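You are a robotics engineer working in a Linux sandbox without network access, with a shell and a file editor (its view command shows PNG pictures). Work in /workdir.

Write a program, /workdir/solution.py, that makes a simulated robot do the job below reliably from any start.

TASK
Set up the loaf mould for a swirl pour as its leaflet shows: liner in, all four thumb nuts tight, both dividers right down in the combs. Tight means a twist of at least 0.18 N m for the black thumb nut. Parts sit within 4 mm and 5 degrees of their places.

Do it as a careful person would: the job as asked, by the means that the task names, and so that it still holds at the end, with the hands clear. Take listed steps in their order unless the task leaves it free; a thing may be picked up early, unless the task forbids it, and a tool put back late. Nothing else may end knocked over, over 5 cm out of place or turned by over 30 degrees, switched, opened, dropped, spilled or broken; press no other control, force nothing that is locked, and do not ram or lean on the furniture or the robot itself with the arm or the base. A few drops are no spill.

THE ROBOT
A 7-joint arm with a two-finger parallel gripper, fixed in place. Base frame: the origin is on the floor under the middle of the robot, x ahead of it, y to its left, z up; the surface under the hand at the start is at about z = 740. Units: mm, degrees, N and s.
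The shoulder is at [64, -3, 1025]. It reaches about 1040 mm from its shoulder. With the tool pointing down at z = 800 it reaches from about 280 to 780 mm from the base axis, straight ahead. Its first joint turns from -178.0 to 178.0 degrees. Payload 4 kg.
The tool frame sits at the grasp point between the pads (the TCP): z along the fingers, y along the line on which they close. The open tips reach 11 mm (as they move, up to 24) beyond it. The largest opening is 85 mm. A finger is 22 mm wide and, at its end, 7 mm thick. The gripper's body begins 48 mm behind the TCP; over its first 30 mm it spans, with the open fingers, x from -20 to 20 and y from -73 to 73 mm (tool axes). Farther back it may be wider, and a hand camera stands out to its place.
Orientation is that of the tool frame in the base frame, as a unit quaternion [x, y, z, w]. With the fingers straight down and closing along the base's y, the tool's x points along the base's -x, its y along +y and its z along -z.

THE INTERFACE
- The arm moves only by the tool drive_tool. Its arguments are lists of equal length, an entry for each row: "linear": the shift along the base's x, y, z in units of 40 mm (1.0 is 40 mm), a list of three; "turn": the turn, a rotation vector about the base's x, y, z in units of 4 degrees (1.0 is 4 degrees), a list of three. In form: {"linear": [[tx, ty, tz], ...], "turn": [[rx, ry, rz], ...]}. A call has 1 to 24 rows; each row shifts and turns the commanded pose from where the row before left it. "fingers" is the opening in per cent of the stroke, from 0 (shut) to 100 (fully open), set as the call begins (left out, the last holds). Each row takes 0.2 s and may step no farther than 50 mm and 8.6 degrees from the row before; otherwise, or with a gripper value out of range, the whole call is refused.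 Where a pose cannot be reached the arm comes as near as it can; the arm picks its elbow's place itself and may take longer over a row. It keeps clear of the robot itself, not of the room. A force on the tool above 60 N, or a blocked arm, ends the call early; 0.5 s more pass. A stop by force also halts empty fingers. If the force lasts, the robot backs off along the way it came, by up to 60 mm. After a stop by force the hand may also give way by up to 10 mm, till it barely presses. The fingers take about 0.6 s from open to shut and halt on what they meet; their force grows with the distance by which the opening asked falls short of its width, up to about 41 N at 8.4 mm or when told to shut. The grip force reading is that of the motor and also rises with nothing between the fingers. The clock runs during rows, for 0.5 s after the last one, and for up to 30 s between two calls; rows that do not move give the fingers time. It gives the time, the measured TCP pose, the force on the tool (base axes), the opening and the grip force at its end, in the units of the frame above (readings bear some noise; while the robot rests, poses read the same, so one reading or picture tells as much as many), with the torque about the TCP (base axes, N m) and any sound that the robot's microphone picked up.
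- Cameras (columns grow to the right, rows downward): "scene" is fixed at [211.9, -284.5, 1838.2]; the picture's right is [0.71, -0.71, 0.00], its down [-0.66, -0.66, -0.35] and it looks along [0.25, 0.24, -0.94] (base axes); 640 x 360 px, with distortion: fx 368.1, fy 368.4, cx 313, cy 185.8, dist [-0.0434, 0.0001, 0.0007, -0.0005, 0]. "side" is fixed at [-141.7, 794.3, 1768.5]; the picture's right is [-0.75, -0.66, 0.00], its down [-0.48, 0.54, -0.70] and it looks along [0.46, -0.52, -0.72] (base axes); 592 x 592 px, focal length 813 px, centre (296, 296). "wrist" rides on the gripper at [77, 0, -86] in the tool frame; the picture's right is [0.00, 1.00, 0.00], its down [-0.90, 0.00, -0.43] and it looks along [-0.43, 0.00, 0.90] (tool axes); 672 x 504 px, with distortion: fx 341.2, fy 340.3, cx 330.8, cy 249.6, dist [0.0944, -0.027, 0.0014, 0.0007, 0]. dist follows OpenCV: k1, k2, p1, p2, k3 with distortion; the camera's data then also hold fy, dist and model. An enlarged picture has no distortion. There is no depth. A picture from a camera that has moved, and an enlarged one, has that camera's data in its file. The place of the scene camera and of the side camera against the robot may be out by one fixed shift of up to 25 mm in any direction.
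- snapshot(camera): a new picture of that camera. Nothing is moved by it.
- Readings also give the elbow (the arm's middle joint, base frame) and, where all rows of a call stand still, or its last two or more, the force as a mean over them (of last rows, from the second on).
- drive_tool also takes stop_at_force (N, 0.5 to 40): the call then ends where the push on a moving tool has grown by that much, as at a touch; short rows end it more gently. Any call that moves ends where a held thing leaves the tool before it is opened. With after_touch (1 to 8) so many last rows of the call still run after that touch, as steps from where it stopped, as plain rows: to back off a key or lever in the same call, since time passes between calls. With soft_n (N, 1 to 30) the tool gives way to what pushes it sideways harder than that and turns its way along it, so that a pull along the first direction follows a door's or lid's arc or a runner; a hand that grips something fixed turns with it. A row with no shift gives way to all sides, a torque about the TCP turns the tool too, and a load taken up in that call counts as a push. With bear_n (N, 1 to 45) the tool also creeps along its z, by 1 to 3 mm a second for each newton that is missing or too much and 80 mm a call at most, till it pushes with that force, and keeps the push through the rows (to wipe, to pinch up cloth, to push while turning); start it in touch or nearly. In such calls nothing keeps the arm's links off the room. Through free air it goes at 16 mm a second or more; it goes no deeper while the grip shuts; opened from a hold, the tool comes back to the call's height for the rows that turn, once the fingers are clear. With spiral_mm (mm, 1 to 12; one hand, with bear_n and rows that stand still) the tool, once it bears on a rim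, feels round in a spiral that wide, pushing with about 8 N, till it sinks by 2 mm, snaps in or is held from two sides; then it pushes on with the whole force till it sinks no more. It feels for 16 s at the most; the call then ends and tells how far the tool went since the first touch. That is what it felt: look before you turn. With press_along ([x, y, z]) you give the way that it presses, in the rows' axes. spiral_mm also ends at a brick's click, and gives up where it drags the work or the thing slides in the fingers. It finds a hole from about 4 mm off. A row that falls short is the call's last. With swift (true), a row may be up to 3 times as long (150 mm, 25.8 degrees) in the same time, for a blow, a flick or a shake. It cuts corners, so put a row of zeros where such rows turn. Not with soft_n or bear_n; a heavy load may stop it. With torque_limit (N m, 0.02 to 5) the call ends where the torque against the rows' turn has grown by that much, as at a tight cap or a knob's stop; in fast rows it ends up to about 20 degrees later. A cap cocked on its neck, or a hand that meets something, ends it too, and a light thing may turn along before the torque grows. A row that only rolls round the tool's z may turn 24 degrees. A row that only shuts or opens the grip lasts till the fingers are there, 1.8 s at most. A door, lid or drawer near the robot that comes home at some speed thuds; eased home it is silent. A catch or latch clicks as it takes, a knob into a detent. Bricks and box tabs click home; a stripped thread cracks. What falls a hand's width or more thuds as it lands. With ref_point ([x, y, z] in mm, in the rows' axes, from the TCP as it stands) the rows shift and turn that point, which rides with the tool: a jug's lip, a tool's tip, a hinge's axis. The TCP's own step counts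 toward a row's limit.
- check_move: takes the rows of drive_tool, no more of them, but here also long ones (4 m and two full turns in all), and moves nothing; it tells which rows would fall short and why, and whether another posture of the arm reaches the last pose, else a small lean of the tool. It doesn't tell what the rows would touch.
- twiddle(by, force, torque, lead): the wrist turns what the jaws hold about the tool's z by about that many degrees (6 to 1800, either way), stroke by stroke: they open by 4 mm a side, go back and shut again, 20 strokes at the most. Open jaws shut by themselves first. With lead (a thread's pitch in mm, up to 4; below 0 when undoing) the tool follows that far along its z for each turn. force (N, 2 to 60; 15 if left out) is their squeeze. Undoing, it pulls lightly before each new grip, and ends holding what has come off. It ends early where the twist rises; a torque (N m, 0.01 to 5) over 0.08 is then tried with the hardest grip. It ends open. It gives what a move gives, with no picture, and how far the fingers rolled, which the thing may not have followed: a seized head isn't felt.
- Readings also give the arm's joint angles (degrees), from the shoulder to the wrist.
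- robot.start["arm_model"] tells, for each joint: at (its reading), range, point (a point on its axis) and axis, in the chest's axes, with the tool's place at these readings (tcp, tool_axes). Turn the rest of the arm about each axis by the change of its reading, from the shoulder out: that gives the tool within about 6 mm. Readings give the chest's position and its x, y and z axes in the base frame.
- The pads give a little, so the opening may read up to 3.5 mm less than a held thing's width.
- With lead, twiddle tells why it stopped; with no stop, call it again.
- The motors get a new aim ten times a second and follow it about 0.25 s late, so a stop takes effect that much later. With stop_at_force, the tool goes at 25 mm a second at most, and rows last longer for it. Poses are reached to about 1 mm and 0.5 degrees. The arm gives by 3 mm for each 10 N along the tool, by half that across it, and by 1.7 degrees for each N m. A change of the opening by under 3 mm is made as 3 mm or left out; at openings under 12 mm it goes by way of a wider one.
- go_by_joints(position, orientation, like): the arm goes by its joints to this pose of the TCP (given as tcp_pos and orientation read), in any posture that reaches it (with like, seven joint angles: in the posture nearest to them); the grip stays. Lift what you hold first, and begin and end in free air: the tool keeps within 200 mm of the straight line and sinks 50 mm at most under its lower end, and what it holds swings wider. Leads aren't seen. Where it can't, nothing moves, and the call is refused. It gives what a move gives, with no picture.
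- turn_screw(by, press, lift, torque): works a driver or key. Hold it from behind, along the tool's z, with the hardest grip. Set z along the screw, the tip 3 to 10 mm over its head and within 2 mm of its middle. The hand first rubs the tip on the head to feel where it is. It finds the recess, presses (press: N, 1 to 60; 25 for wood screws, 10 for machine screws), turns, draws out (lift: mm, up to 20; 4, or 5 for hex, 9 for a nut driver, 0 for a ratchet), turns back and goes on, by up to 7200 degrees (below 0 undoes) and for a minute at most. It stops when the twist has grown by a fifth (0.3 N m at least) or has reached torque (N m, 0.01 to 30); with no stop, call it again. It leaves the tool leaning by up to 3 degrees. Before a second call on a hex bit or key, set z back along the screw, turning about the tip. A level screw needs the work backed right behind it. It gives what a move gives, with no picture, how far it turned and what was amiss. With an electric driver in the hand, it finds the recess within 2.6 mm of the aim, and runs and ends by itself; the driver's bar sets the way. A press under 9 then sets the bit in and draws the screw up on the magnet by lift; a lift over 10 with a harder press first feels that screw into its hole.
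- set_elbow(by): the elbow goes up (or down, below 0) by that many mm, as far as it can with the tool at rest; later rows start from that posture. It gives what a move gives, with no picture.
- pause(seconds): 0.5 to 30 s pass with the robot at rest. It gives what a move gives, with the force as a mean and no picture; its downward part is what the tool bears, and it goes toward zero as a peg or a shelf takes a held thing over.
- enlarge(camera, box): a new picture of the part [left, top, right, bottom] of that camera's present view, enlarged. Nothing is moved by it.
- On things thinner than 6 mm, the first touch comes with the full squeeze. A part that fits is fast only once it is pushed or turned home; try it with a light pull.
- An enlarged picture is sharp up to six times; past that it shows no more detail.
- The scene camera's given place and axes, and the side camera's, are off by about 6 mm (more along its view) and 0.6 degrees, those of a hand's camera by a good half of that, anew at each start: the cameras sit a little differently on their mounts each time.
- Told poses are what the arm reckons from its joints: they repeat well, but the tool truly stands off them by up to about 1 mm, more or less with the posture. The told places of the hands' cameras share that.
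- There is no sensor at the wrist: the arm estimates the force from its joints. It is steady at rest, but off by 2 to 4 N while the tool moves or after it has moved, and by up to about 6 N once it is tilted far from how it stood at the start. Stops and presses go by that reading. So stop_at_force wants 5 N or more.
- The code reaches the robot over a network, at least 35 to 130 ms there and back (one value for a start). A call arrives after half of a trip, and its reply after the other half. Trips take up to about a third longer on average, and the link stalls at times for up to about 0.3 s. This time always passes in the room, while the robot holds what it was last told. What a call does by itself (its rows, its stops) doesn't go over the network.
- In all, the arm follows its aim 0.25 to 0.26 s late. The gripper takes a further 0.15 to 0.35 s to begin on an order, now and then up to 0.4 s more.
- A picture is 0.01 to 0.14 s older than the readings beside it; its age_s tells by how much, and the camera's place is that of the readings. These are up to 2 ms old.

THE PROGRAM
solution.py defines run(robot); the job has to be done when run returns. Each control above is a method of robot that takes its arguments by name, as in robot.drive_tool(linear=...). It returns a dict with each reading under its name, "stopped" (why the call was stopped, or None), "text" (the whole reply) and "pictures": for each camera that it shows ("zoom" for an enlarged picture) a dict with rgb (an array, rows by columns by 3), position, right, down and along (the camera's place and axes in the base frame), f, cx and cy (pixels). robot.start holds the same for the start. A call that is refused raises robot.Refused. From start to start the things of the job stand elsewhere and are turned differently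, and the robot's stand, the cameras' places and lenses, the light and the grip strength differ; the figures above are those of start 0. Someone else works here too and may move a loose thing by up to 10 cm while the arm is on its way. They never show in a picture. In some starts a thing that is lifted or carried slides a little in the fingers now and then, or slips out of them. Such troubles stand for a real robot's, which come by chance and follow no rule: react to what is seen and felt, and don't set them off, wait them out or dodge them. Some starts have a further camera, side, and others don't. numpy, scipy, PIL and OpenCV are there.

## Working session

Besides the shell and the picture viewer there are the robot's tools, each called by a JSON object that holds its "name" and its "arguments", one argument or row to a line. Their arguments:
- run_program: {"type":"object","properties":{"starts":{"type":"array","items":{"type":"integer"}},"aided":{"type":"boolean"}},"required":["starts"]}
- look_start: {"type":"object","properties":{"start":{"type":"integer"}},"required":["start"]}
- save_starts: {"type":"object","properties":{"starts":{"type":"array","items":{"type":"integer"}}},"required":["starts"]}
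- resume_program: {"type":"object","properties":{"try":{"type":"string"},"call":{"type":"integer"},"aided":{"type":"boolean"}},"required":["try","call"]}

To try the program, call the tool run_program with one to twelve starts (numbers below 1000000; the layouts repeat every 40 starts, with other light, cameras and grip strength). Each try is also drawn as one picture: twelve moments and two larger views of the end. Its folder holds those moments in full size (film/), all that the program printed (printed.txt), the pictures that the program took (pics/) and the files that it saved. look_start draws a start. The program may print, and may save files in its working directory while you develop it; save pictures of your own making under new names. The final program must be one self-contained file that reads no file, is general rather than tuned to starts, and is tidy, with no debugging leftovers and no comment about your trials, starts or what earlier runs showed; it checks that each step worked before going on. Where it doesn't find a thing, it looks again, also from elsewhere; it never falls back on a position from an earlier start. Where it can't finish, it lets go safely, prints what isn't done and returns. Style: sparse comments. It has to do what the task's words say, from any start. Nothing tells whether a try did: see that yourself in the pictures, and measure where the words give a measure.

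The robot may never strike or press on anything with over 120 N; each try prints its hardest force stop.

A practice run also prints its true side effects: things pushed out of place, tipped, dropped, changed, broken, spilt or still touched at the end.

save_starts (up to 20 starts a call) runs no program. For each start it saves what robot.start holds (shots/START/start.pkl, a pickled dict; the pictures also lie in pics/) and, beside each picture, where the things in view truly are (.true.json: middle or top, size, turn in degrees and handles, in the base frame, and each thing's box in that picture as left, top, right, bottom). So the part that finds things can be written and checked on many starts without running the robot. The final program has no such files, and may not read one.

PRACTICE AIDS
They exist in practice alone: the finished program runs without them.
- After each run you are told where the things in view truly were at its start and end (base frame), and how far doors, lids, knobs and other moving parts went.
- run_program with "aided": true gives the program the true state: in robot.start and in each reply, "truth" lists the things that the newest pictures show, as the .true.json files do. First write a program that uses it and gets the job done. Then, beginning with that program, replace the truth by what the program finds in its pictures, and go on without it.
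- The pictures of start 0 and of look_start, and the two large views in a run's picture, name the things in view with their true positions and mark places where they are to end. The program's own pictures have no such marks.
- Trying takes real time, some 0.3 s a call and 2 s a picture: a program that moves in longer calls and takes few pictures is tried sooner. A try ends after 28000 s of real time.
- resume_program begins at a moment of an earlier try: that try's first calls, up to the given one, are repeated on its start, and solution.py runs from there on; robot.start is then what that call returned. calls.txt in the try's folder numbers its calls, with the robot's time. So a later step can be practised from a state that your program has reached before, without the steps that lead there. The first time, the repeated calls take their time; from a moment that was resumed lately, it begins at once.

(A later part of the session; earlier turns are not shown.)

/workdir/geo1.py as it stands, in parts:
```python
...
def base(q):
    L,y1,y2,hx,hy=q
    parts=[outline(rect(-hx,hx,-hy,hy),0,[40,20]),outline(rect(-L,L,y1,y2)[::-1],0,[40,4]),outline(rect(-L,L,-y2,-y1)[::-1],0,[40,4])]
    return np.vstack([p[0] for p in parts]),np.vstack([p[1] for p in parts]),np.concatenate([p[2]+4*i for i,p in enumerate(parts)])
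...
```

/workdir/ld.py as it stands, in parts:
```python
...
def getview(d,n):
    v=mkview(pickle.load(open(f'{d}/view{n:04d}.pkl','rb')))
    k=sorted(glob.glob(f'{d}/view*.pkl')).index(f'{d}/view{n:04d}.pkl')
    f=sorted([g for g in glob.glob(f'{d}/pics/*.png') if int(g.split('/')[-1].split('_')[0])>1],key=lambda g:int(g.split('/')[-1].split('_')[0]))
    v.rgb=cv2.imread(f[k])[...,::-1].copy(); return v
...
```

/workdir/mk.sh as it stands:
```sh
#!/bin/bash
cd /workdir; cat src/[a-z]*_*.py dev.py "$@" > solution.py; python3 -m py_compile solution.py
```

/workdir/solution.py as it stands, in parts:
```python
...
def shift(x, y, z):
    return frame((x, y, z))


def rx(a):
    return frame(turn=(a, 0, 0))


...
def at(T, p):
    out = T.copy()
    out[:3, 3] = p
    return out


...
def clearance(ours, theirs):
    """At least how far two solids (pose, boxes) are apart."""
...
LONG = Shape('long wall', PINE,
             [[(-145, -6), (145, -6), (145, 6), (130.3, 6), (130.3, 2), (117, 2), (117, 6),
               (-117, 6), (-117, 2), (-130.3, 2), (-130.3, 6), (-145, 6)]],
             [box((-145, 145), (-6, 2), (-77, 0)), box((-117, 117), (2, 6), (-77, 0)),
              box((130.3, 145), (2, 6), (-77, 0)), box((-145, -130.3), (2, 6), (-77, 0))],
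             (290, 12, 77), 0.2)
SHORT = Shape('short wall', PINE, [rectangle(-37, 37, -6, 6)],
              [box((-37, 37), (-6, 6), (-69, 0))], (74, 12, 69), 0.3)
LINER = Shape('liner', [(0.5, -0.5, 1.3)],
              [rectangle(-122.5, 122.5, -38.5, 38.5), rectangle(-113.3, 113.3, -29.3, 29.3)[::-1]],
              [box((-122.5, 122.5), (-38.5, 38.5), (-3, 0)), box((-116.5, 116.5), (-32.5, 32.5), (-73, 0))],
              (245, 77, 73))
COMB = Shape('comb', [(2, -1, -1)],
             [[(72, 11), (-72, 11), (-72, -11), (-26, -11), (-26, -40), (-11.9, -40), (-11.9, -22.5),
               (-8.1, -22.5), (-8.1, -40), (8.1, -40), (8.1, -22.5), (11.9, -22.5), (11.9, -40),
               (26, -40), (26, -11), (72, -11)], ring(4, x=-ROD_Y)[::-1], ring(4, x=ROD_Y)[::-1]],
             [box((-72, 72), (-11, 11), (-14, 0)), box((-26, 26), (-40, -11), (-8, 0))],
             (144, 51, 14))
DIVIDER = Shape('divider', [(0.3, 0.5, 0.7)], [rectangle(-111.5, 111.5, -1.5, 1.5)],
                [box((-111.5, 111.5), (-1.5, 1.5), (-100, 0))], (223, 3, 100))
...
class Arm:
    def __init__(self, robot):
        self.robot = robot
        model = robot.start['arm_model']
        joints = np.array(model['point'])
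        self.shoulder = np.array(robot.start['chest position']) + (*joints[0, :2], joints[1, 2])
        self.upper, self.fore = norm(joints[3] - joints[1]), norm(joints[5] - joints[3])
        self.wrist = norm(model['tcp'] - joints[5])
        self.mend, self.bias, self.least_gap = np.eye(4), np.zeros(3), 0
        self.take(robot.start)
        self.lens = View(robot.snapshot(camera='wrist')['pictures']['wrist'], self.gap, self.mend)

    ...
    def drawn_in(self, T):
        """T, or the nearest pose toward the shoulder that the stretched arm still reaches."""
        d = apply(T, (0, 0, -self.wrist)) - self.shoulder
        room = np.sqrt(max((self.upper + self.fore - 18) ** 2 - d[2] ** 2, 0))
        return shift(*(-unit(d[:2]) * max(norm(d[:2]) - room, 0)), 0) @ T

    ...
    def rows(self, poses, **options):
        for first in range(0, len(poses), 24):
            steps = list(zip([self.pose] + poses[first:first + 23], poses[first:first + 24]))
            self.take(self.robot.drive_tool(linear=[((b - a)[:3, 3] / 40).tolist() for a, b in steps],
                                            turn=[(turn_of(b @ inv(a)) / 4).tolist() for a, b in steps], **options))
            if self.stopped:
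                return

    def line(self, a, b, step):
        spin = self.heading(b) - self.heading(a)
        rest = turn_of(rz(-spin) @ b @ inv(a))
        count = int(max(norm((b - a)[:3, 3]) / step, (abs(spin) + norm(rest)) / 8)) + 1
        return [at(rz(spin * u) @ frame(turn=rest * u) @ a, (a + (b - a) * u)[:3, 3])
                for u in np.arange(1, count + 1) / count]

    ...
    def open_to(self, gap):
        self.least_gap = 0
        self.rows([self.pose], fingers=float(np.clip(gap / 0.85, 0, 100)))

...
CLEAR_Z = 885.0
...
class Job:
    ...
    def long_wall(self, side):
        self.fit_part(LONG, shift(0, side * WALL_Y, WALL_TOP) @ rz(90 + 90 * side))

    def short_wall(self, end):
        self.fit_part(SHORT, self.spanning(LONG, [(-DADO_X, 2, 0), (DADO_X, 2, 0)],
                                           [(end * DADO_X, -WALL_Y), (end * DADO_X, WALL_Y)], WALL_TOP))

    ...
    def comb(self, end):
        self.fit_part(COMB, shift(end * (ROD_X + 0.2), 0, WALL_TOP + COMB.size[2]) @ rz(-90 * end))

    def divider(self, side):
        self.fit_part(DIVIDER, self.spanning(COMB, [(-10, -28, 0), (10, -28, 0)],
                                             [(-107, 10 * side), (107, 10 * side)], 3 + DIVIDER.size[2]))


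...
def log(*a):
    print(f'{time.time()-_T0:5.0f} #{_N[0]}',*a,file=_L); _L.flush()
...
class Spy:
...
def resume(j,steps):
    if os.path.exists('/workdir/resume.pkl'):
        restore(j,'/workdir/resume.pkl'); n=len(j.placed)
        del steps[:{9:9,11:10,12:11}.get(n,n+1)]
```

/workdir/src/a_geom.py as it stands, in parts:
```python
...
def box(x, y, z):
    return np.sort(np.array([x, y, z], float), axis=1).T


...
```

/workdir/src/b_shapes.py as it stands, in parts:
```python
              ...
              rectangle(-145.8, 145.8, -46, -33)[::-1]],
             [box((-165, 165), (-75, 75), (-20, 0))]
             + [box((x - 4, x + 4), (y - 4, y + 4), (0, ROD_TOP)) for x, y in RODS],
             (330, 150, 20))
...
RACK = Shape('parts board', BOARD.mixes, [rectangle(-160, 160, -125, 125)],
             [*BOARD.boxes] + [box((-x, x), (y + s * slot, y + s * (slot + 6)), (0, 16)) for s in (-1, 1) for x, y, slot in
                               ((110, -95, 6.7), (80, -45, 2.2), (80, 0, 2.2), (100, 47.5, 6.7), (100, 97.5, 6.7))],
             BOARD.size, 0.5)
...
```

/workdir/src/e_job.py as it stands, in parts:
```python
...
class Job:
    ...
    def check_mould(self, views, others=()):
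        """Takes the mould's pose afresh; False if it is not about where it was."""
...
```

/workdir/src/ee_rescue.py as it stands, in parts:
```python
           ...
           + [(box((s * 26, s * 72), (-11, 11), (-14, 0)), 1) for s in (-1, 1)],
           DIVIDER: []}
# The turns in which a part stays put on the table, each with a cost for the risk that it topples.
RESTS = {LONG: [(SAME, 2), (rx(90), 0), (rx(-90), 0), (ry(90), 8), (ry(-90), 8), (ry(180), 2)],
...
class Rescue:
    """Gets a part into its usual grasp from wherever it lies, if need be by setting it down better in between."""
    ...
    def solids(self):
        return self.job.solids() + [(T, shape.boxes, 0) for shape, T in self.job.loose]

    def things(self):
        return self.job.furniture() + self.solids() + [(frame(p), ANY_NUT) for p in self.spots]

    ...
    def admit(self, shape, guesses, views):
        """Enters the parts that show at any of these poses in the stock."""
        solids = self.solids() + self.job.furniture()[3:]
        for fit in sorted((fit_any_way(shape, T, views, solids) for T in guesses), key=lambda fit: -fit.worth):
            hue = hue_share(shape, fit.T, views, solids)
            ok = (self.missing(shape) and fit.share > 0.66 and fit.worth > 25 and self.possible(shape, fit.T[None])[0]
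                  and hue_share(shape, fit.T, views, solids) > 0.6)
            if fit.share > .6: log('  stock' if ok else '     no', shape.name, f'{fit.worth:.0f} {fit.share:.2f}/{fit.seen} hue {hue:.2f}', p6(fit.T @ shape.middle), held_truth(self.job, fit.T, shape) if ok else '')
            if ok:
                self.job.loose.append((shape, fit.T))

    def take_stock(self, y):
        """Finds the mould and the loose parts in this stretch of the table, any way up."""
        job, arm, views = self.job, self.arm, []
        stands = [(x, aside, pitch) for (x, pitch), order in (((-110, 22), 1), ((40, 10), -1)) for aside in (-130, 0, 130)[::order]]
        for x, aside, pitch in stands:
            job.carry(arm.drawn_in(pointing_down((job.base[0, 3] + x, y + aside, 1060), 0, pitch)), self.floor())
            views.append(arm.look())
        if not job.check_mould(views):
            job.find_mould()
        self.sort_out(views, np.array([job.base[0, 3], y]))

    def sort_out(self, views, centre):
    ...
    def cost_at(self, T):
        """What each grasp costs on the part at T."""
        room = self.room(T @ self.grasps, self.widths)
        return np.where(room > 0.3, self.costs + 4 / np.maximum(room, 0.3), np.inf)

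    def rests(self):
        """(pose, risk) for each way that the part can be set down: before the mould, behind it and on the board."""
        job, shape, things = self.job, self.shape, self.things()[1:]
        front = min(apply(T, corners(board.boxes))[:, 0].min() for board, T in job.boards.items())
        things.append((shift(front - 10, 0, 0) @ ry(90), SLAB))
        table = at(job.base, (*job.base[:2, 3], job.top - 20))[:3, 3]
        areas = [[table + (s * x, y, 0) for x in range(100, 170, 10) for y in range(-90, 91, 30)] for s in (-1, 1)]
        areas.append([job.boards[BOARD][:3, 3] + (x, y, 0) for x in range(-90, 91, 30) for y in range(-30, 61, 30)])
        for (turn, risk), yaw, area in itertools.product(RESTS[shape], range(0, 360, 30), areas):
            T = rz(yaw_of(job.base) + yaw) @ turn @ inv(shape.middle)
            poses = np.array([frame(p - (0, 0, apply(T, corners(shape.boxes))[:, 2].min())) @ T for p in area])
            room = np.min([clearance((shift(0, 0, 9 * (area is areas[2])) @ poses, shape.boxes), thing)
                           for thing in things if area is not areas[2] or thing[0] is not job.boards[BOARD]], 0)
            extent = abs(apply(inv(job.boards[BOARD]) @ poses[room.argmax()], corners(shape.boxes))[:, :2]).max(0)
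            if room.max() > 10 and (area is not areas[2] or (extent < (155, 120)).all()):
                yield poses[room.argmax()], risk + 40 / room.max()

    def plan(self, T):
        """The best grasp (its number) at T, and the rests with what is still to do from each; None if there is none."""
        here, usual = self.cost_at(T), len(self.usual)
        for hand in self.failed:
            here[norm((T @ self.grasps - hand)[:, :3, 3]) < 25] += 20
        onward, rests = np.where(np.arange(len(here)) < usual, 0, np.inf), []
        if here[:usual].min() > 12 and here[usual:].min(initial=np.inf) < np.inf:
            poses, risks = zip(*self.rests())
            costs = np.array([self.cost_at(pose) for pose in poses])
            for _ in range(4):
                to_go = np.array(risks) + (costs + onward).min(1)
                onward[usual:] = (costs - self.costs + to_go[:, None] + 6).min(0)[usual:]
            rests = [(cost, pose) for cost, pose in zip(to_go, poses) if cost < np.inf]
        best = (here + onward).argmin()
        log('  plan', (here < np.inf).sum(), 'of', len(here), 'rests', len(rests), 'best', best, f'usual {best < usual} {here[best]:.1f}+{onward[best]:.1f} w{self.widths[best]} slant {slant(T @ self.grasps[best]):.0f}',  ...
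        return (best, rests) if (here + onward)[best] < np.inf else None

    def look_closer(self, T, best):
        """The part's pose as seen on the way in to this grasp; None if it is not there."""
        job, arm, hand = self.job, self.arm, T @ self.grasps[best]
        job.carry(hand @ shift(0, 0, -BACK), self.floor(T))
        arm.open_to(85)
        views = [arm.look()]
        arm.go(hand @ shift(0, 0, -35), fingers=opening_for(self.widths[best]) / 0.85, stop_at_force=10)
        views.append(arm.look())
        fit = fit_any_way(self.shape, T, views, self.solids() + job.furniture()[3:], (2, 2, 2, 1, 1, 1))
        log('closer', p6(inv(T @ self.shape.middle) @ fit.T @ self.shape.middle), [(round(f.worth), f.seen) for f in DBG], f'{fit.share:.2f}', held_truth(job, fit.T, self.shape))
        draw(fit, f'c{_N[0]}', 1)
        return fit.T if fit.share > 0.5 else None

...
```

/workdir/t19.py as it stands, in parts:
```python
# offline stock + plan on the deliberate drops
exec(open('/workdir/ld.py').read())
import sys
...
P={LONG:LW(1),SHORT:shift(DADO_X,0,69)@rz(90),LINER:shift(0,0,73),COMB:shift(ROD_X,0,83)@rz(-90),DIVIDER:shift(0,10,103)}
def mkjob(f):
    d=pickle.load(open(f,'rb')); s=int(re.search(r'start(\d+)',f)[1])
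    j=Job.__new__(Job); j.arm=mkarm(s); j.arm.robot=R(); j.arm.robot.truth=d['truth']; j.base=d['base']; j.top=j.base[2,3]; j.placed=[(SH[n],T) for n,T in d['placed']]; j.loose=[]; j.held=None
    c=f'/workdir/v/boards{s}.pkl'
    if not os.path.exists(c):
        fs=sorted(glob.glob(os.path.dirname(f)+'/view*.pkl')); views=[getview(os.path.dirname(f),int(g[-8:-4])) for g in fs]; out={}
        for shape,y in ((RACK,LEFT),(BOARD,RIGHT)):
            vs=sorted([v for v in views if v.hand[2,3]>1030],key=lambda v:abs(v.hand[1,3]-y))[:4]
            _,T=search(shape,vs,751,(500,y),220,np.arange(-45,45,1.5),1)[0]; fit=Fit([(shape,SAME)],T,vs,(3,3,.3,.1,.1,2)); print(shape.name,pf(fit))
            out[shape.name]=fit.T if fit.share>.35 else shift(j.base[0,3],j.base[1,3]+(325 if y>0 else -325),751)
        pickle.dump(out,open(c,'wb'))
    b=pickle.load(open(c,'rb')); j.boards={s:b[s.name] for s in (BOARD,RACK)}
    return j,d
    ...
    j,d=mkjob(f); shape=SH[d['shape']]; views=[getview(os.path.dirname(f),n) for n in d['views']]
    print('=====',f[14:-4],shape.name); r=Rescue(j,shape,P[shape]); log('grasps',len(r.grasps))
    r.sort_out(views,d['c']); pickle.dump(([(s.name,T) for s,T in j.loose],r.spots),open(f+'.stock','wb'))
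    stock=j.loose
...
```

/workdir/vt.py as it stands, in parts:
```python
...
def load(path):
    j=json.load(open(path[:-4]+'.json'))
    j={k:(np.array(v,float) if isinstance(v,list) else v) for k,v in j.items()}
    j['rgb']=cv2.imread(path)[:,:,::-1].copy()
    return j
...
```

```bash
cd /workdir; python3 - <<'E'
def sub(f,a,b):
    s=open(f).read(); assert s.count(a)==1,(f,a,s.count(a)); open(f,'w').write(s.replace(a,b))
sub('src/b_shapes.py','''             [box((-165, 165), (-75, 75), (-20, 0))]
''','''             [box((-165, 165), (-75, 75), (-20, -8)), box((-165, 165), (-33, 33), (-20, 0))]
             + [box((s * x, s * 165), (s * y, s * 75), (-20, 0)) for s in (-1, 1) for x, y in ((-165, 46), (145.8, -75))]
''')
sub('src/ee_rescue.py',"fit.share > 0.66 and fit.worth > 25","fit.share > 0.58 and fit.worth > 45")
sub('t19.py',"    r.sort_out(views,d['c'])","    draw=lambda *a:0; j.check_mould(views); r.sort_out(views,d['c'])")
exec(open('/workdir/ld.py').read())
ims=[]
for f,ks in (('runs/030_start78/drop0161.pkl',(0,3)),('runs/030_start61/drop0092.pkl',(0,3))):
    d=pickle.load(open(f,'rb')); ims.append(np.hstack([getview(os.path.dirname(f),d['views'][k]).rgb[...,::-1] for k in ks]))
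cv2.imwrite('v/a.png',np.vstack(ims))
E
```

```text
(no output)
```

View /workdir/v/a.png

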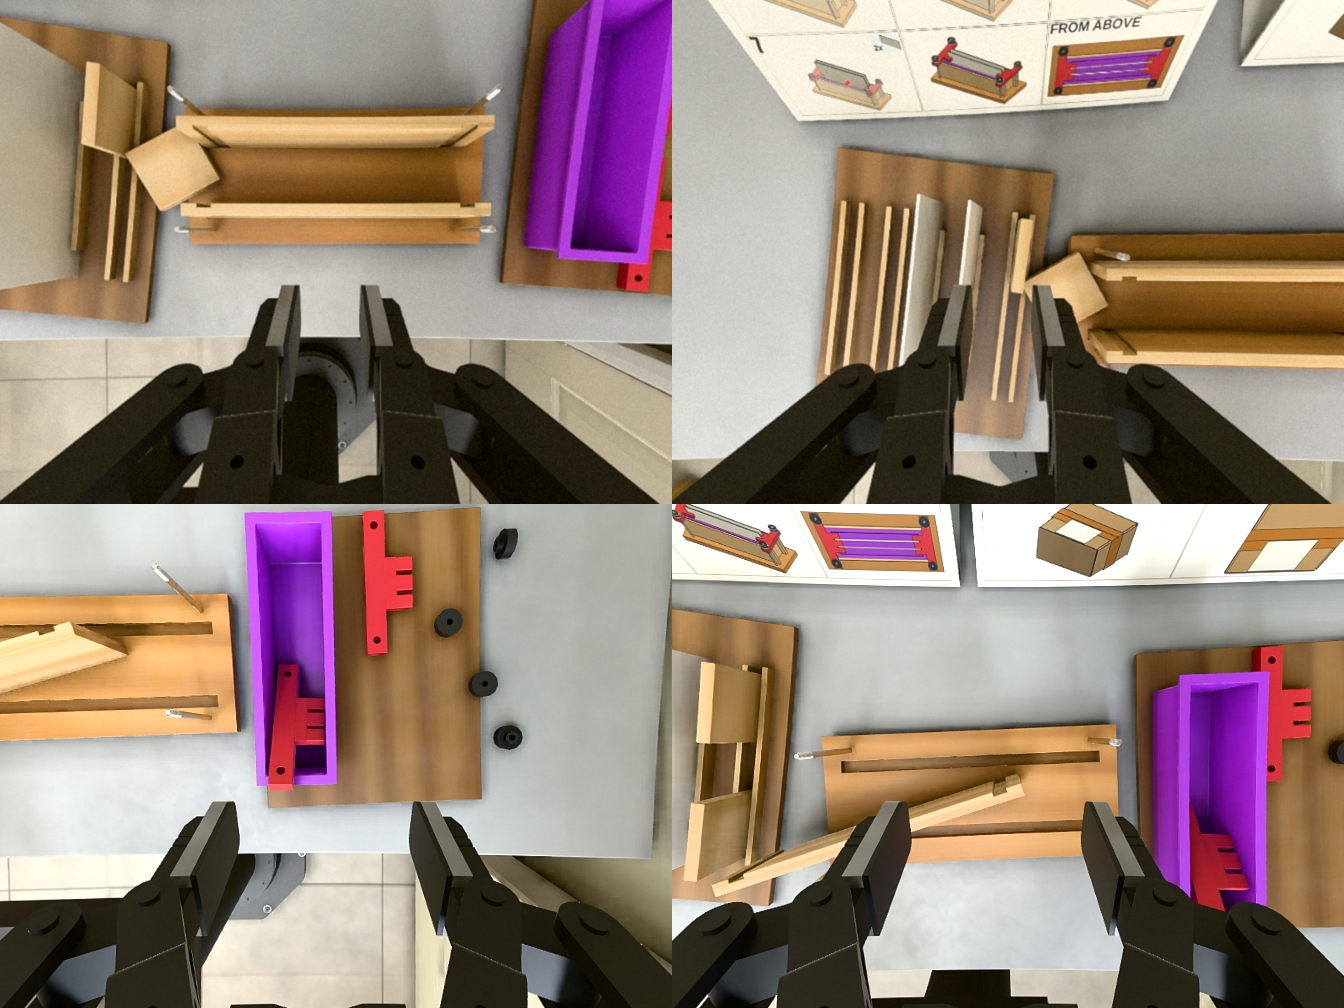

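```bash
cd /workdir; python3 - <<'E'
def sub(f,a,b):
    s=open(f).read(); assert s.count(a)==1,(f,a,s.count(a)); open(f,'w').write(s.replace(a,b))
R='src/ee_rescue.py'
sub(R,'''           DIVIDER: []}
# The turns''','''           DIVIDER: [(DIVIDER.boxes[0], 1)]}
# The turns''')
sub(R,'''        job, shape, things = self.job, self.shape, self.things()[1:]
''','''        job, shape, things = self.job, self.shape, self.things()[1:]
        if shape is DIVIDER:
            for y, lean, flip in itertools.product((47.5, 97.5), (-1, 1), shape.flips):
                T = job.boards[RACK] @ shift(0, y + 2.9 * lean, 0.5) @ rx(20 * lean) @ shift(0, 0, shape.size[2]) @ flip
                if min(clearance((T, shape.boxes), thing) for thing in self.solids()) > 10:
                    yield T, 0
''')
sub(R,'''        for x, aside, pitch in stands:
''','''        arm.open_to(85)
        for x, aside, pitch in stands:
''')
sub(R,'''        self.sort_out(views, np.array([job.base[0, 3], y]))
''','''        pickle.dump(dict(shape=self.shape.name, c=np.array([job.base[0, 3], y]), views=[v.n for v in views], truth=arm.robot.truth, base=job.base, boards={s.name: T for s, T in job.boards.items()}, place=self.place, placed=[(s.name, T) for s, T in job.placed]), open(f'drop{_N[0]:04d}.pkl', 'wb'))
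        self.sort_out(views, np.array([job.base[0, 3], y]))
''')
sub(R,'''            poses, risks = zip(*self.rests())
            costs = np.array([self.cost_at(pose) for pose in poses])
            for _ in range(4):
                to_go = np.array(risks) + (costs + onward).min(1)
                onward[usual:] = (costs - self.costs + to_go[:, None] + 6).min(0)[usual:]
            rests = [(cost, pose) for cost, pose in zip(to_go, poses) if cost < np.inf]
''','''            rests = list(self.rests())
            costs = np.array([self.cost_at(pose) for pose, _ in rests]).reshape(len(rests), len(here))
            for _ in range(4):
                to_go = [risk for _, risk in rests] + (self.costs + costs + onward).min(1)
                onward[usual:] = (costs + to_go[:, None] + 6).min(0, initial=np.inf)[usual:]
            rests = [(cost, pose) for cost, (pose, _) in zip(to_go, rests) if cost < np.inf]
''')
sub(R,"here, usual = self.cost_at(T), len(self.usual)","here, usual = self.costs + self.cost_at(T), len(self.usual)")
sub(R,'''        """What each grasp costs on the part at T."""''','''        """What the lack of room costs for each grasp on the part at T."""''')
sub(R,"return np.where(room > 0.3, self.costs + 4 / np.maximum(room, 0.3), np.inf)","return np.where(room > 0.3, 4 / np.maximum(room, 0.3), np.inf)")
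sub('t19.py',"    c=f'/workdir/v/boards{s}.pkl'\n","    c=f'/workdir/v/boards{s}.pkl'\n    if 'boards' in d: pickle.dump(d['boards'],open(c,'wb'))\n")
sub('t19.py',"Rescue(j,shape,P[shape])","Rescue(j,shape,d.get('place',P[shape]))")
E
cat > e17.py <<'E'

CHANCE={LONG:.7,SHORT:.7,LINER:.7,COMB:.5,DIVIDER:.7}; LAST=7
_set_in=Job.set_in
def set_in(job,place):
    arm,shape,rng,n=job.arm,job.held,job.rng,len(job.placed)
    if n in job.dropped or rng.random()>CHANCE[shape]:
        job.dropped.add(n); return _set_in(job,place)
    job.dropped.add(n)
    T=job.over(place); z=CLEAR_Z+max(shape.size[2],25)
    up,over=[arm.drawn_in(at(P,(*P[:2,3],max(P[2,3],z)))) for P in (arm.pose,T)]
    poses=[arm.pose]
    for W in (up,over,T): poses+=arm.line(poses[-1],W,40)
    k=int(rng.integers(1,len(poses)) if rng.random()<.4 else rng.integers(1,min(5,len(poses))))
    arm.rows(poses[1:k+1]); arm.least_gap=0
    arm.rows((poses[k+1:k+4]+[poses[-1]]*3)[:3],fingers=float(min(100,(arm.gap+12)/.85)))
    log('DROP',shape.name,k,len(poses)); raise Slipped
Job.set_in=set_in
def run(robot):
    robot=Spy(robot); job=Job(robot); job.dropped=set()
    job.rng=np.random.default_rng(int(abs(robot.start['pictures']['wrist']['rgb'].astype(int).sum())))
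    steps=[job.survey,lambda:job.long_wall(-1),lambda:job.long_wall(1),lambda:job.short_wall(-1),lambda:job.short_wall(1),job.liner,lambda:job.comb(-1),lambda:job.comb(1),lambda:job.divider(-1),lambda:job.divider(1)][:LAST+1]
    resume(job,steps)
    try:
        for s in steps: s()
        log('ALL DONE')
    except (Trouble,Slipped) as e: log('TROUBLE',repr(e)); print(repr(e))
E
cp solution.py old6/solution031.py; ./mk.sh e17.py
```

```text
(no output)
```

{"name": "run_program", "arguments": {
  "starts": [101,102,103],
  "aided": true
}}

```text
start 101: the program crashed; ended at 1124 s after 716 calls; force stops 0; side effects: none; picture: runs/032_start101/film.png
truly, at the start (base frame, mm): grooved mould base middle [457.0, -34.0, 798.0], turned -87.0 degrees; purple mould liner middle [461.0, -278.0, 787.0], turned -87.0 degrees; long mould wall middle [515.0, 402.0, 789.0], turned -7.0 degrees; short mould wall middle [427.0, 218.0, 785.0], turned -97.0 degrees; red comb clamp middle [384.0, -379.0, 758.0], turned -87.0 degrees; swirl divider middle [503.0, 307.0, 801.0], turned -7.0 degrees; long mould wall middle [509.0, 352.0, 789.0], turned -7.0 degrees; short mould wall middle [556.0, 203.0, 785.0], turned -97.0 degrees; red comb clamp middle [549.0, -371.0, 758.0], turned -87.0 degrees; swirl divider middle [498.0, 262.0, 801.0], turned -7.0 degrees; black thumb nut middle [383.0, -513.0, 747.0], turned 29.0 degrees; black thumb nut middle [443.0, -477.0, 758.0], turned -158.0 degrees; black thumb nut middle [509.0, -437.0, 758.0], turned -87.0 degrees; black thumb nut middle [591.0, -493.0, 753.0], turned 1.0 degrees; slotted parts board middle [503.0, 305.0, 753.0], turned -97.0 degrees; loaf mould leaflet middle [791.0, 190.0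, 873.0], turned -90.0 degrees
truly, at the end (base frame, mm): grooved mould base middle [458.0, -34.0, 798.0], turned -87.0 degrees; purple mould liner middle [456.0, -37.0, 796.0], turned 3.0 degrees; long mould wall middle [418.0, -37.0, 790.0], turned -88.0 degrees; short mould wall middle [462.0, -159.0, 794.0], turned -87.0 degrees; red comb clamp middle [452.0, 87.0, 836.0], turned -88.0 degrees; swirl divider middle [502.0, 301.0, 801.0], turned -7.0 degrees; long mould wall middle [497.0, -33.0, 790.0], turned 92.0 degrees; short mould wall middle [453.0, 89.0, 794.0], turned 93.0 degrees; red comb clamp middle [463.0, -156.0, 836.0], turned 93.0 degrees; swirl divider middle [498.0, 263.0, 801.0], turned -7.0 degrees; black thumb nut middle [383.0, -513.0, 747.0], turned 29.0 degrees; black thumb nut middle [443.0, -477.0, 758.0], turned -158.0 degrees; black thumb nut middle [509.0, -437.0, 758.0], turned -87.0 degrees; black thumb nut middle [591.0, -493.0, 753.0], turned 1.0 degrees; fittings board middle [465.0, -353.0, 745.0], turned -87.0 degrees
rt_wall(-1),lambda:job.short_wall(1),job.liner,lambda:job.comb(-1),lambda:job.comb(1),lambda:job.divider(-1),lambda:job.divider(1)][:LAST+1]
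                                                                                                                                                               ~~~~~~~~^^^
  File "solution.py", line 1224, in comb
    self.fit_part(COMB, shift(end * (ROD_X + 0.2), 0, WALL_TOP + COMB.size[2]) @ rz(-90 * end))
    ~~~~~~~~~~~~~^^^^^^^^^^^^^^^^^^^^^^^^^^^^^^^^^^^^^^^^^^^^^^^^^^^^^^^^^^^^^^^^^^^^^^^^^^^^^^
  File "solution.py", line 1185, in fit_part
    goal = Rescue(self, shape, place).fetch(amiss) if goal is None else goal
           ~~~~~~~~~~~~~~~~~~~~~~~~~~~~~~~~^^^^^^^
  File "solution.py", line 1486, in fetch
    T = self.choose(y) if T is None else T
        ~~~~~~~~~~~^^^
  File "solution.py", line 1469, in choose
    self.take_stock(y)
    ~~~~~~~~~~~~~~~^^^
  File "solution.py", line 1333, in take_stock
    self.sort_out(views, np.array([job.base[0, 3], y]))
    ~~~~~~~~~~~~~^^^^^^^^^^^^^^^^^^^^^^^^^^^^^^^^^^^^^^
  File "solution.py", line 1349, in sort_out
    self.admit(shape, search_any_way(shape, views, region, self.solids() + job.furniture()[3:],
                      ~~~~~~~~~~~~~~^^^^^^^^^^^^^^^^^^^^^^^^^^^^^^^^^^^^^^^^^^^^^^^^^^^^^^^^^^^
                                     lambda poses: self.possible(shape, poses)), views)
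                                     ^^^^^^^^^^^^^^^^^^^^^^^^^^^^^^^^^^^^^^^^^^
  File "solution.py", line 683, in search_any_way
    for edge in edges_in_space(views, masks, maps, region, solids):
                ~~~~~~~~~~~~~~^^^^^^^^^^^^^^^^^^^^^^^^^^^^^^^^^^^^
  File "solution.py", line 611, in edges_in_space
    rays, edges, worths = list(map(picture_edges, views, masks)), [], []
                          ~~~~^^^^^^^^^^^^^^^^^^^^^^^^^^^^^^^^^^
  File "solution.py", line 597, in picture_edges
    flat = cv2.undistortPoints(((lines - view.centre) / view.f).reshape(-1, 1, 2), np.eye(3), view.dist)
cv2.error: OpenCV(4.12.0) /io/opencv/modules/calib3d/src/undistort.dispatch.cpp:347: error: (-215:Assertion failed) CV_IS_MAT(_src) && CV_IS_MAT(_dst) && (_src->rows == 1 || _src->cols == 1) && (_dst->rows == 1 || _dst->cols == 1) && _src->cols + _src->rows - 1 == _dst->rows + _dst->cols - 1 && (CV_MAT_TYPE(_src->type) == CV_32FC2 || CV_MAT_TYPE(_src->type) == CV_64FC2) && (CV_MAT_TYPE(_dst->type) == CV_32FC2 || CV_MAT_TYPE(_dst->type) == CV_64FC2) in function 'cvUndistortPointsInternal'

start 102: the program ran to its end; ended at 845 s after 534 calls; force stops 0; side effects: none; picture: runs/032_start102/film.png
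truly, at the start (base frame, mm): grooved mould base middle [534.0, -120.0, 798.0], turned -93.0 degrees; purple mould liner middle [541.0, -365.0, 787.0], turned -89.0 degrees; long mould wall middle [523.0, 304.0, 789.0], turned 5.0 degrees; short mould wall middle [474.0, 107.0, 785.0], turned -85.0 degrees; red comb clamp middle [460.0, -464.0, 758.0], turned -89.0 degrees; swirl divider middle [530.0, 208.0, 801.0], turned 5.0 degrees; long mould wall middle [527.0, 254.0, 789.0], turned 5.0 degrees; short mould wall middle [603.0, 117.0, 785.0], turned -85.0 degrees; red comb clamp middle [675.0, -542.0, 758.0], turned 179.0 degrees; swirl divider middle [534.0, 163.0, 801.0], turned 5.0 degrees; black thumb nut middle [401.0, -565.0, 758.0], turned -139.0 degrees; black thumb nut middle [487.0, -528.0, 758.0], turned -45.0 degrees; black thumb nut middle [563.0, -524.0, 758.0], turned 21.0 degrees; black thumb nut middle [614.0, -530.0, 758.0], turned -11.0 degrees; slotted parts board middle [531.0, 207.0, 753.0], turned -85.0 degrees
truly, at the end (base frame, mm): grooved mould base middle [534.0, -120.0, 798.0], turned -93.0 degrees; purple mould liner middle [538.0, -121.0, 834.0], turned 177.0 degrees; long mould wall middle [490.0, -118.0, 791.0], turned -93.0 degrees; short mould wall middle [527.0, -243.0, 794.0], turned 87.0 degrees; red comb clamp middle [460.0, -464.0, 758.0], turned -89.0 degrees; swirl divider middle [531.0, 203.0, 801.0], turned 5.0 degrees; long mould wall middle [578.0, -122.0, 791.0], turned 87.0 degrees; short mould wall middle [539.0, 3.0, 794.0], turned -92.0 degrees; red comb clamp middle [675.0, -542.0, 758.0], turned 179.0 degrees; swirl divider middle [534.0, 163.0, 801.0], turned 5.0 degrees; black thumb nut middle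 [401.0, -565.0, 758.0], turned -139.0 degrees; black thumb nut middle [487.0, -528.0, 758.0], turned -45.0 degrees; black thumb nut middle [563.0, -524.0, 758.0], turned 21.0 degrees; black thumb nut middle [614.0, -530.0, 758.0], turned -11.0 degrees; fittings board middle [543.0, -440.0, 745.0], turned -89.0 degrees
Trouble('the mould is not in sight')

start 103: the program ran to its end; ended at 1244 s after 755 calls; force stops 0; side effects: none; picture: runs/032_start103/film.png
truly, at the start (base frame, mm): grooved mould base middle [522.0, -180.0, 798.0], turned -90.0 degrees; purple mould liner middle [513.0, -422.0, 787.0], turned -93.0 degrees; long mould wall middle [525.0, 252.0, 789.0], turned 9.0 degrees; short mould wall middle [490.0, 51.0, 785.0], turned -81.0 degrees; red comb clamp middle [423.0, -517.0, 758.0], turned 70.0 degrees; swirl divider middle [540.0, 157.0, 801.0], turned 9.0 degrees; long mould wall middle [533.0, 202.0, 789.0], turned 9.0 degrees; short mould wall middle [619.0, 71.0, 785.0], turned -81.0 degrees; red comb clamp middle [590.0, -524.0, 758.0], turned -93.0 degrees; swirl divider middle [547.0, 112.0, 801.0], turned 9.0 degrees; black thumb nut middle [398.0, -587.0, 758.0], turned -3.0 degrees; black thumb nut middle [468.0, -591.0, 758.0], turned -3.0 degrees; black thumb nut middle [538.0, -595.0, 758.0], turned -3.0 degrees; black thumb nut middle [586.0, -608.0, 758.0], turned -34.0 degrees; slotted parts board middle [540.0, 155.0, 753.0], turned -81.0 degrees
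truly, at the end (base frame, mm): grooved mould base middle [522.0, -180.0, 798.0], turned -90.0 degrees; purple mould liner middle [522.0, -181.0, 796.0], turned 180.0 degrees; long mould wall middle [482.0, -179.0, 790.0], turned 90.0 degrees; short mould wall middle [522.0, -303.0, 794.0], turned 90.0 degrees; red comb clamp middle [523.0, -301.0, 836.0], turned 90.0 degrees; swirl divider middle [540.0, 151.0, 801.0], turned 9.0 degrees; long mould wall middle [562.0, -179.0, 790.0], turned 90.0 degrees; short mould wall middle [522.0, -56.0, 794.0], turned -90.0 degrees; red comb clamp middle [523.0, -59.0, 836.0], turned -89.0 degrees; swirl divider middle [547.0, 113.0, 801.0], turned 9.0 degrees; black thumb nut middle [398.0, -587.0, 758.0], turned -3.0 degrees; black thumb nut middle [468.0, -591.0, 758.0], turned -3.0 degrees; black thumb nut middle [538.0, -595.0, 758.0], turned -3.0 degrees; black thumb nut middle [586.0, -608.0, 758.0], turned -34.0 degrees; slotted parts board middle [540.0, 155.0, 753.0], turned -81.0 degrees; loaf mould leaflet middle [841.0, 40.0, 873.0], turned -90.0 degrees
```

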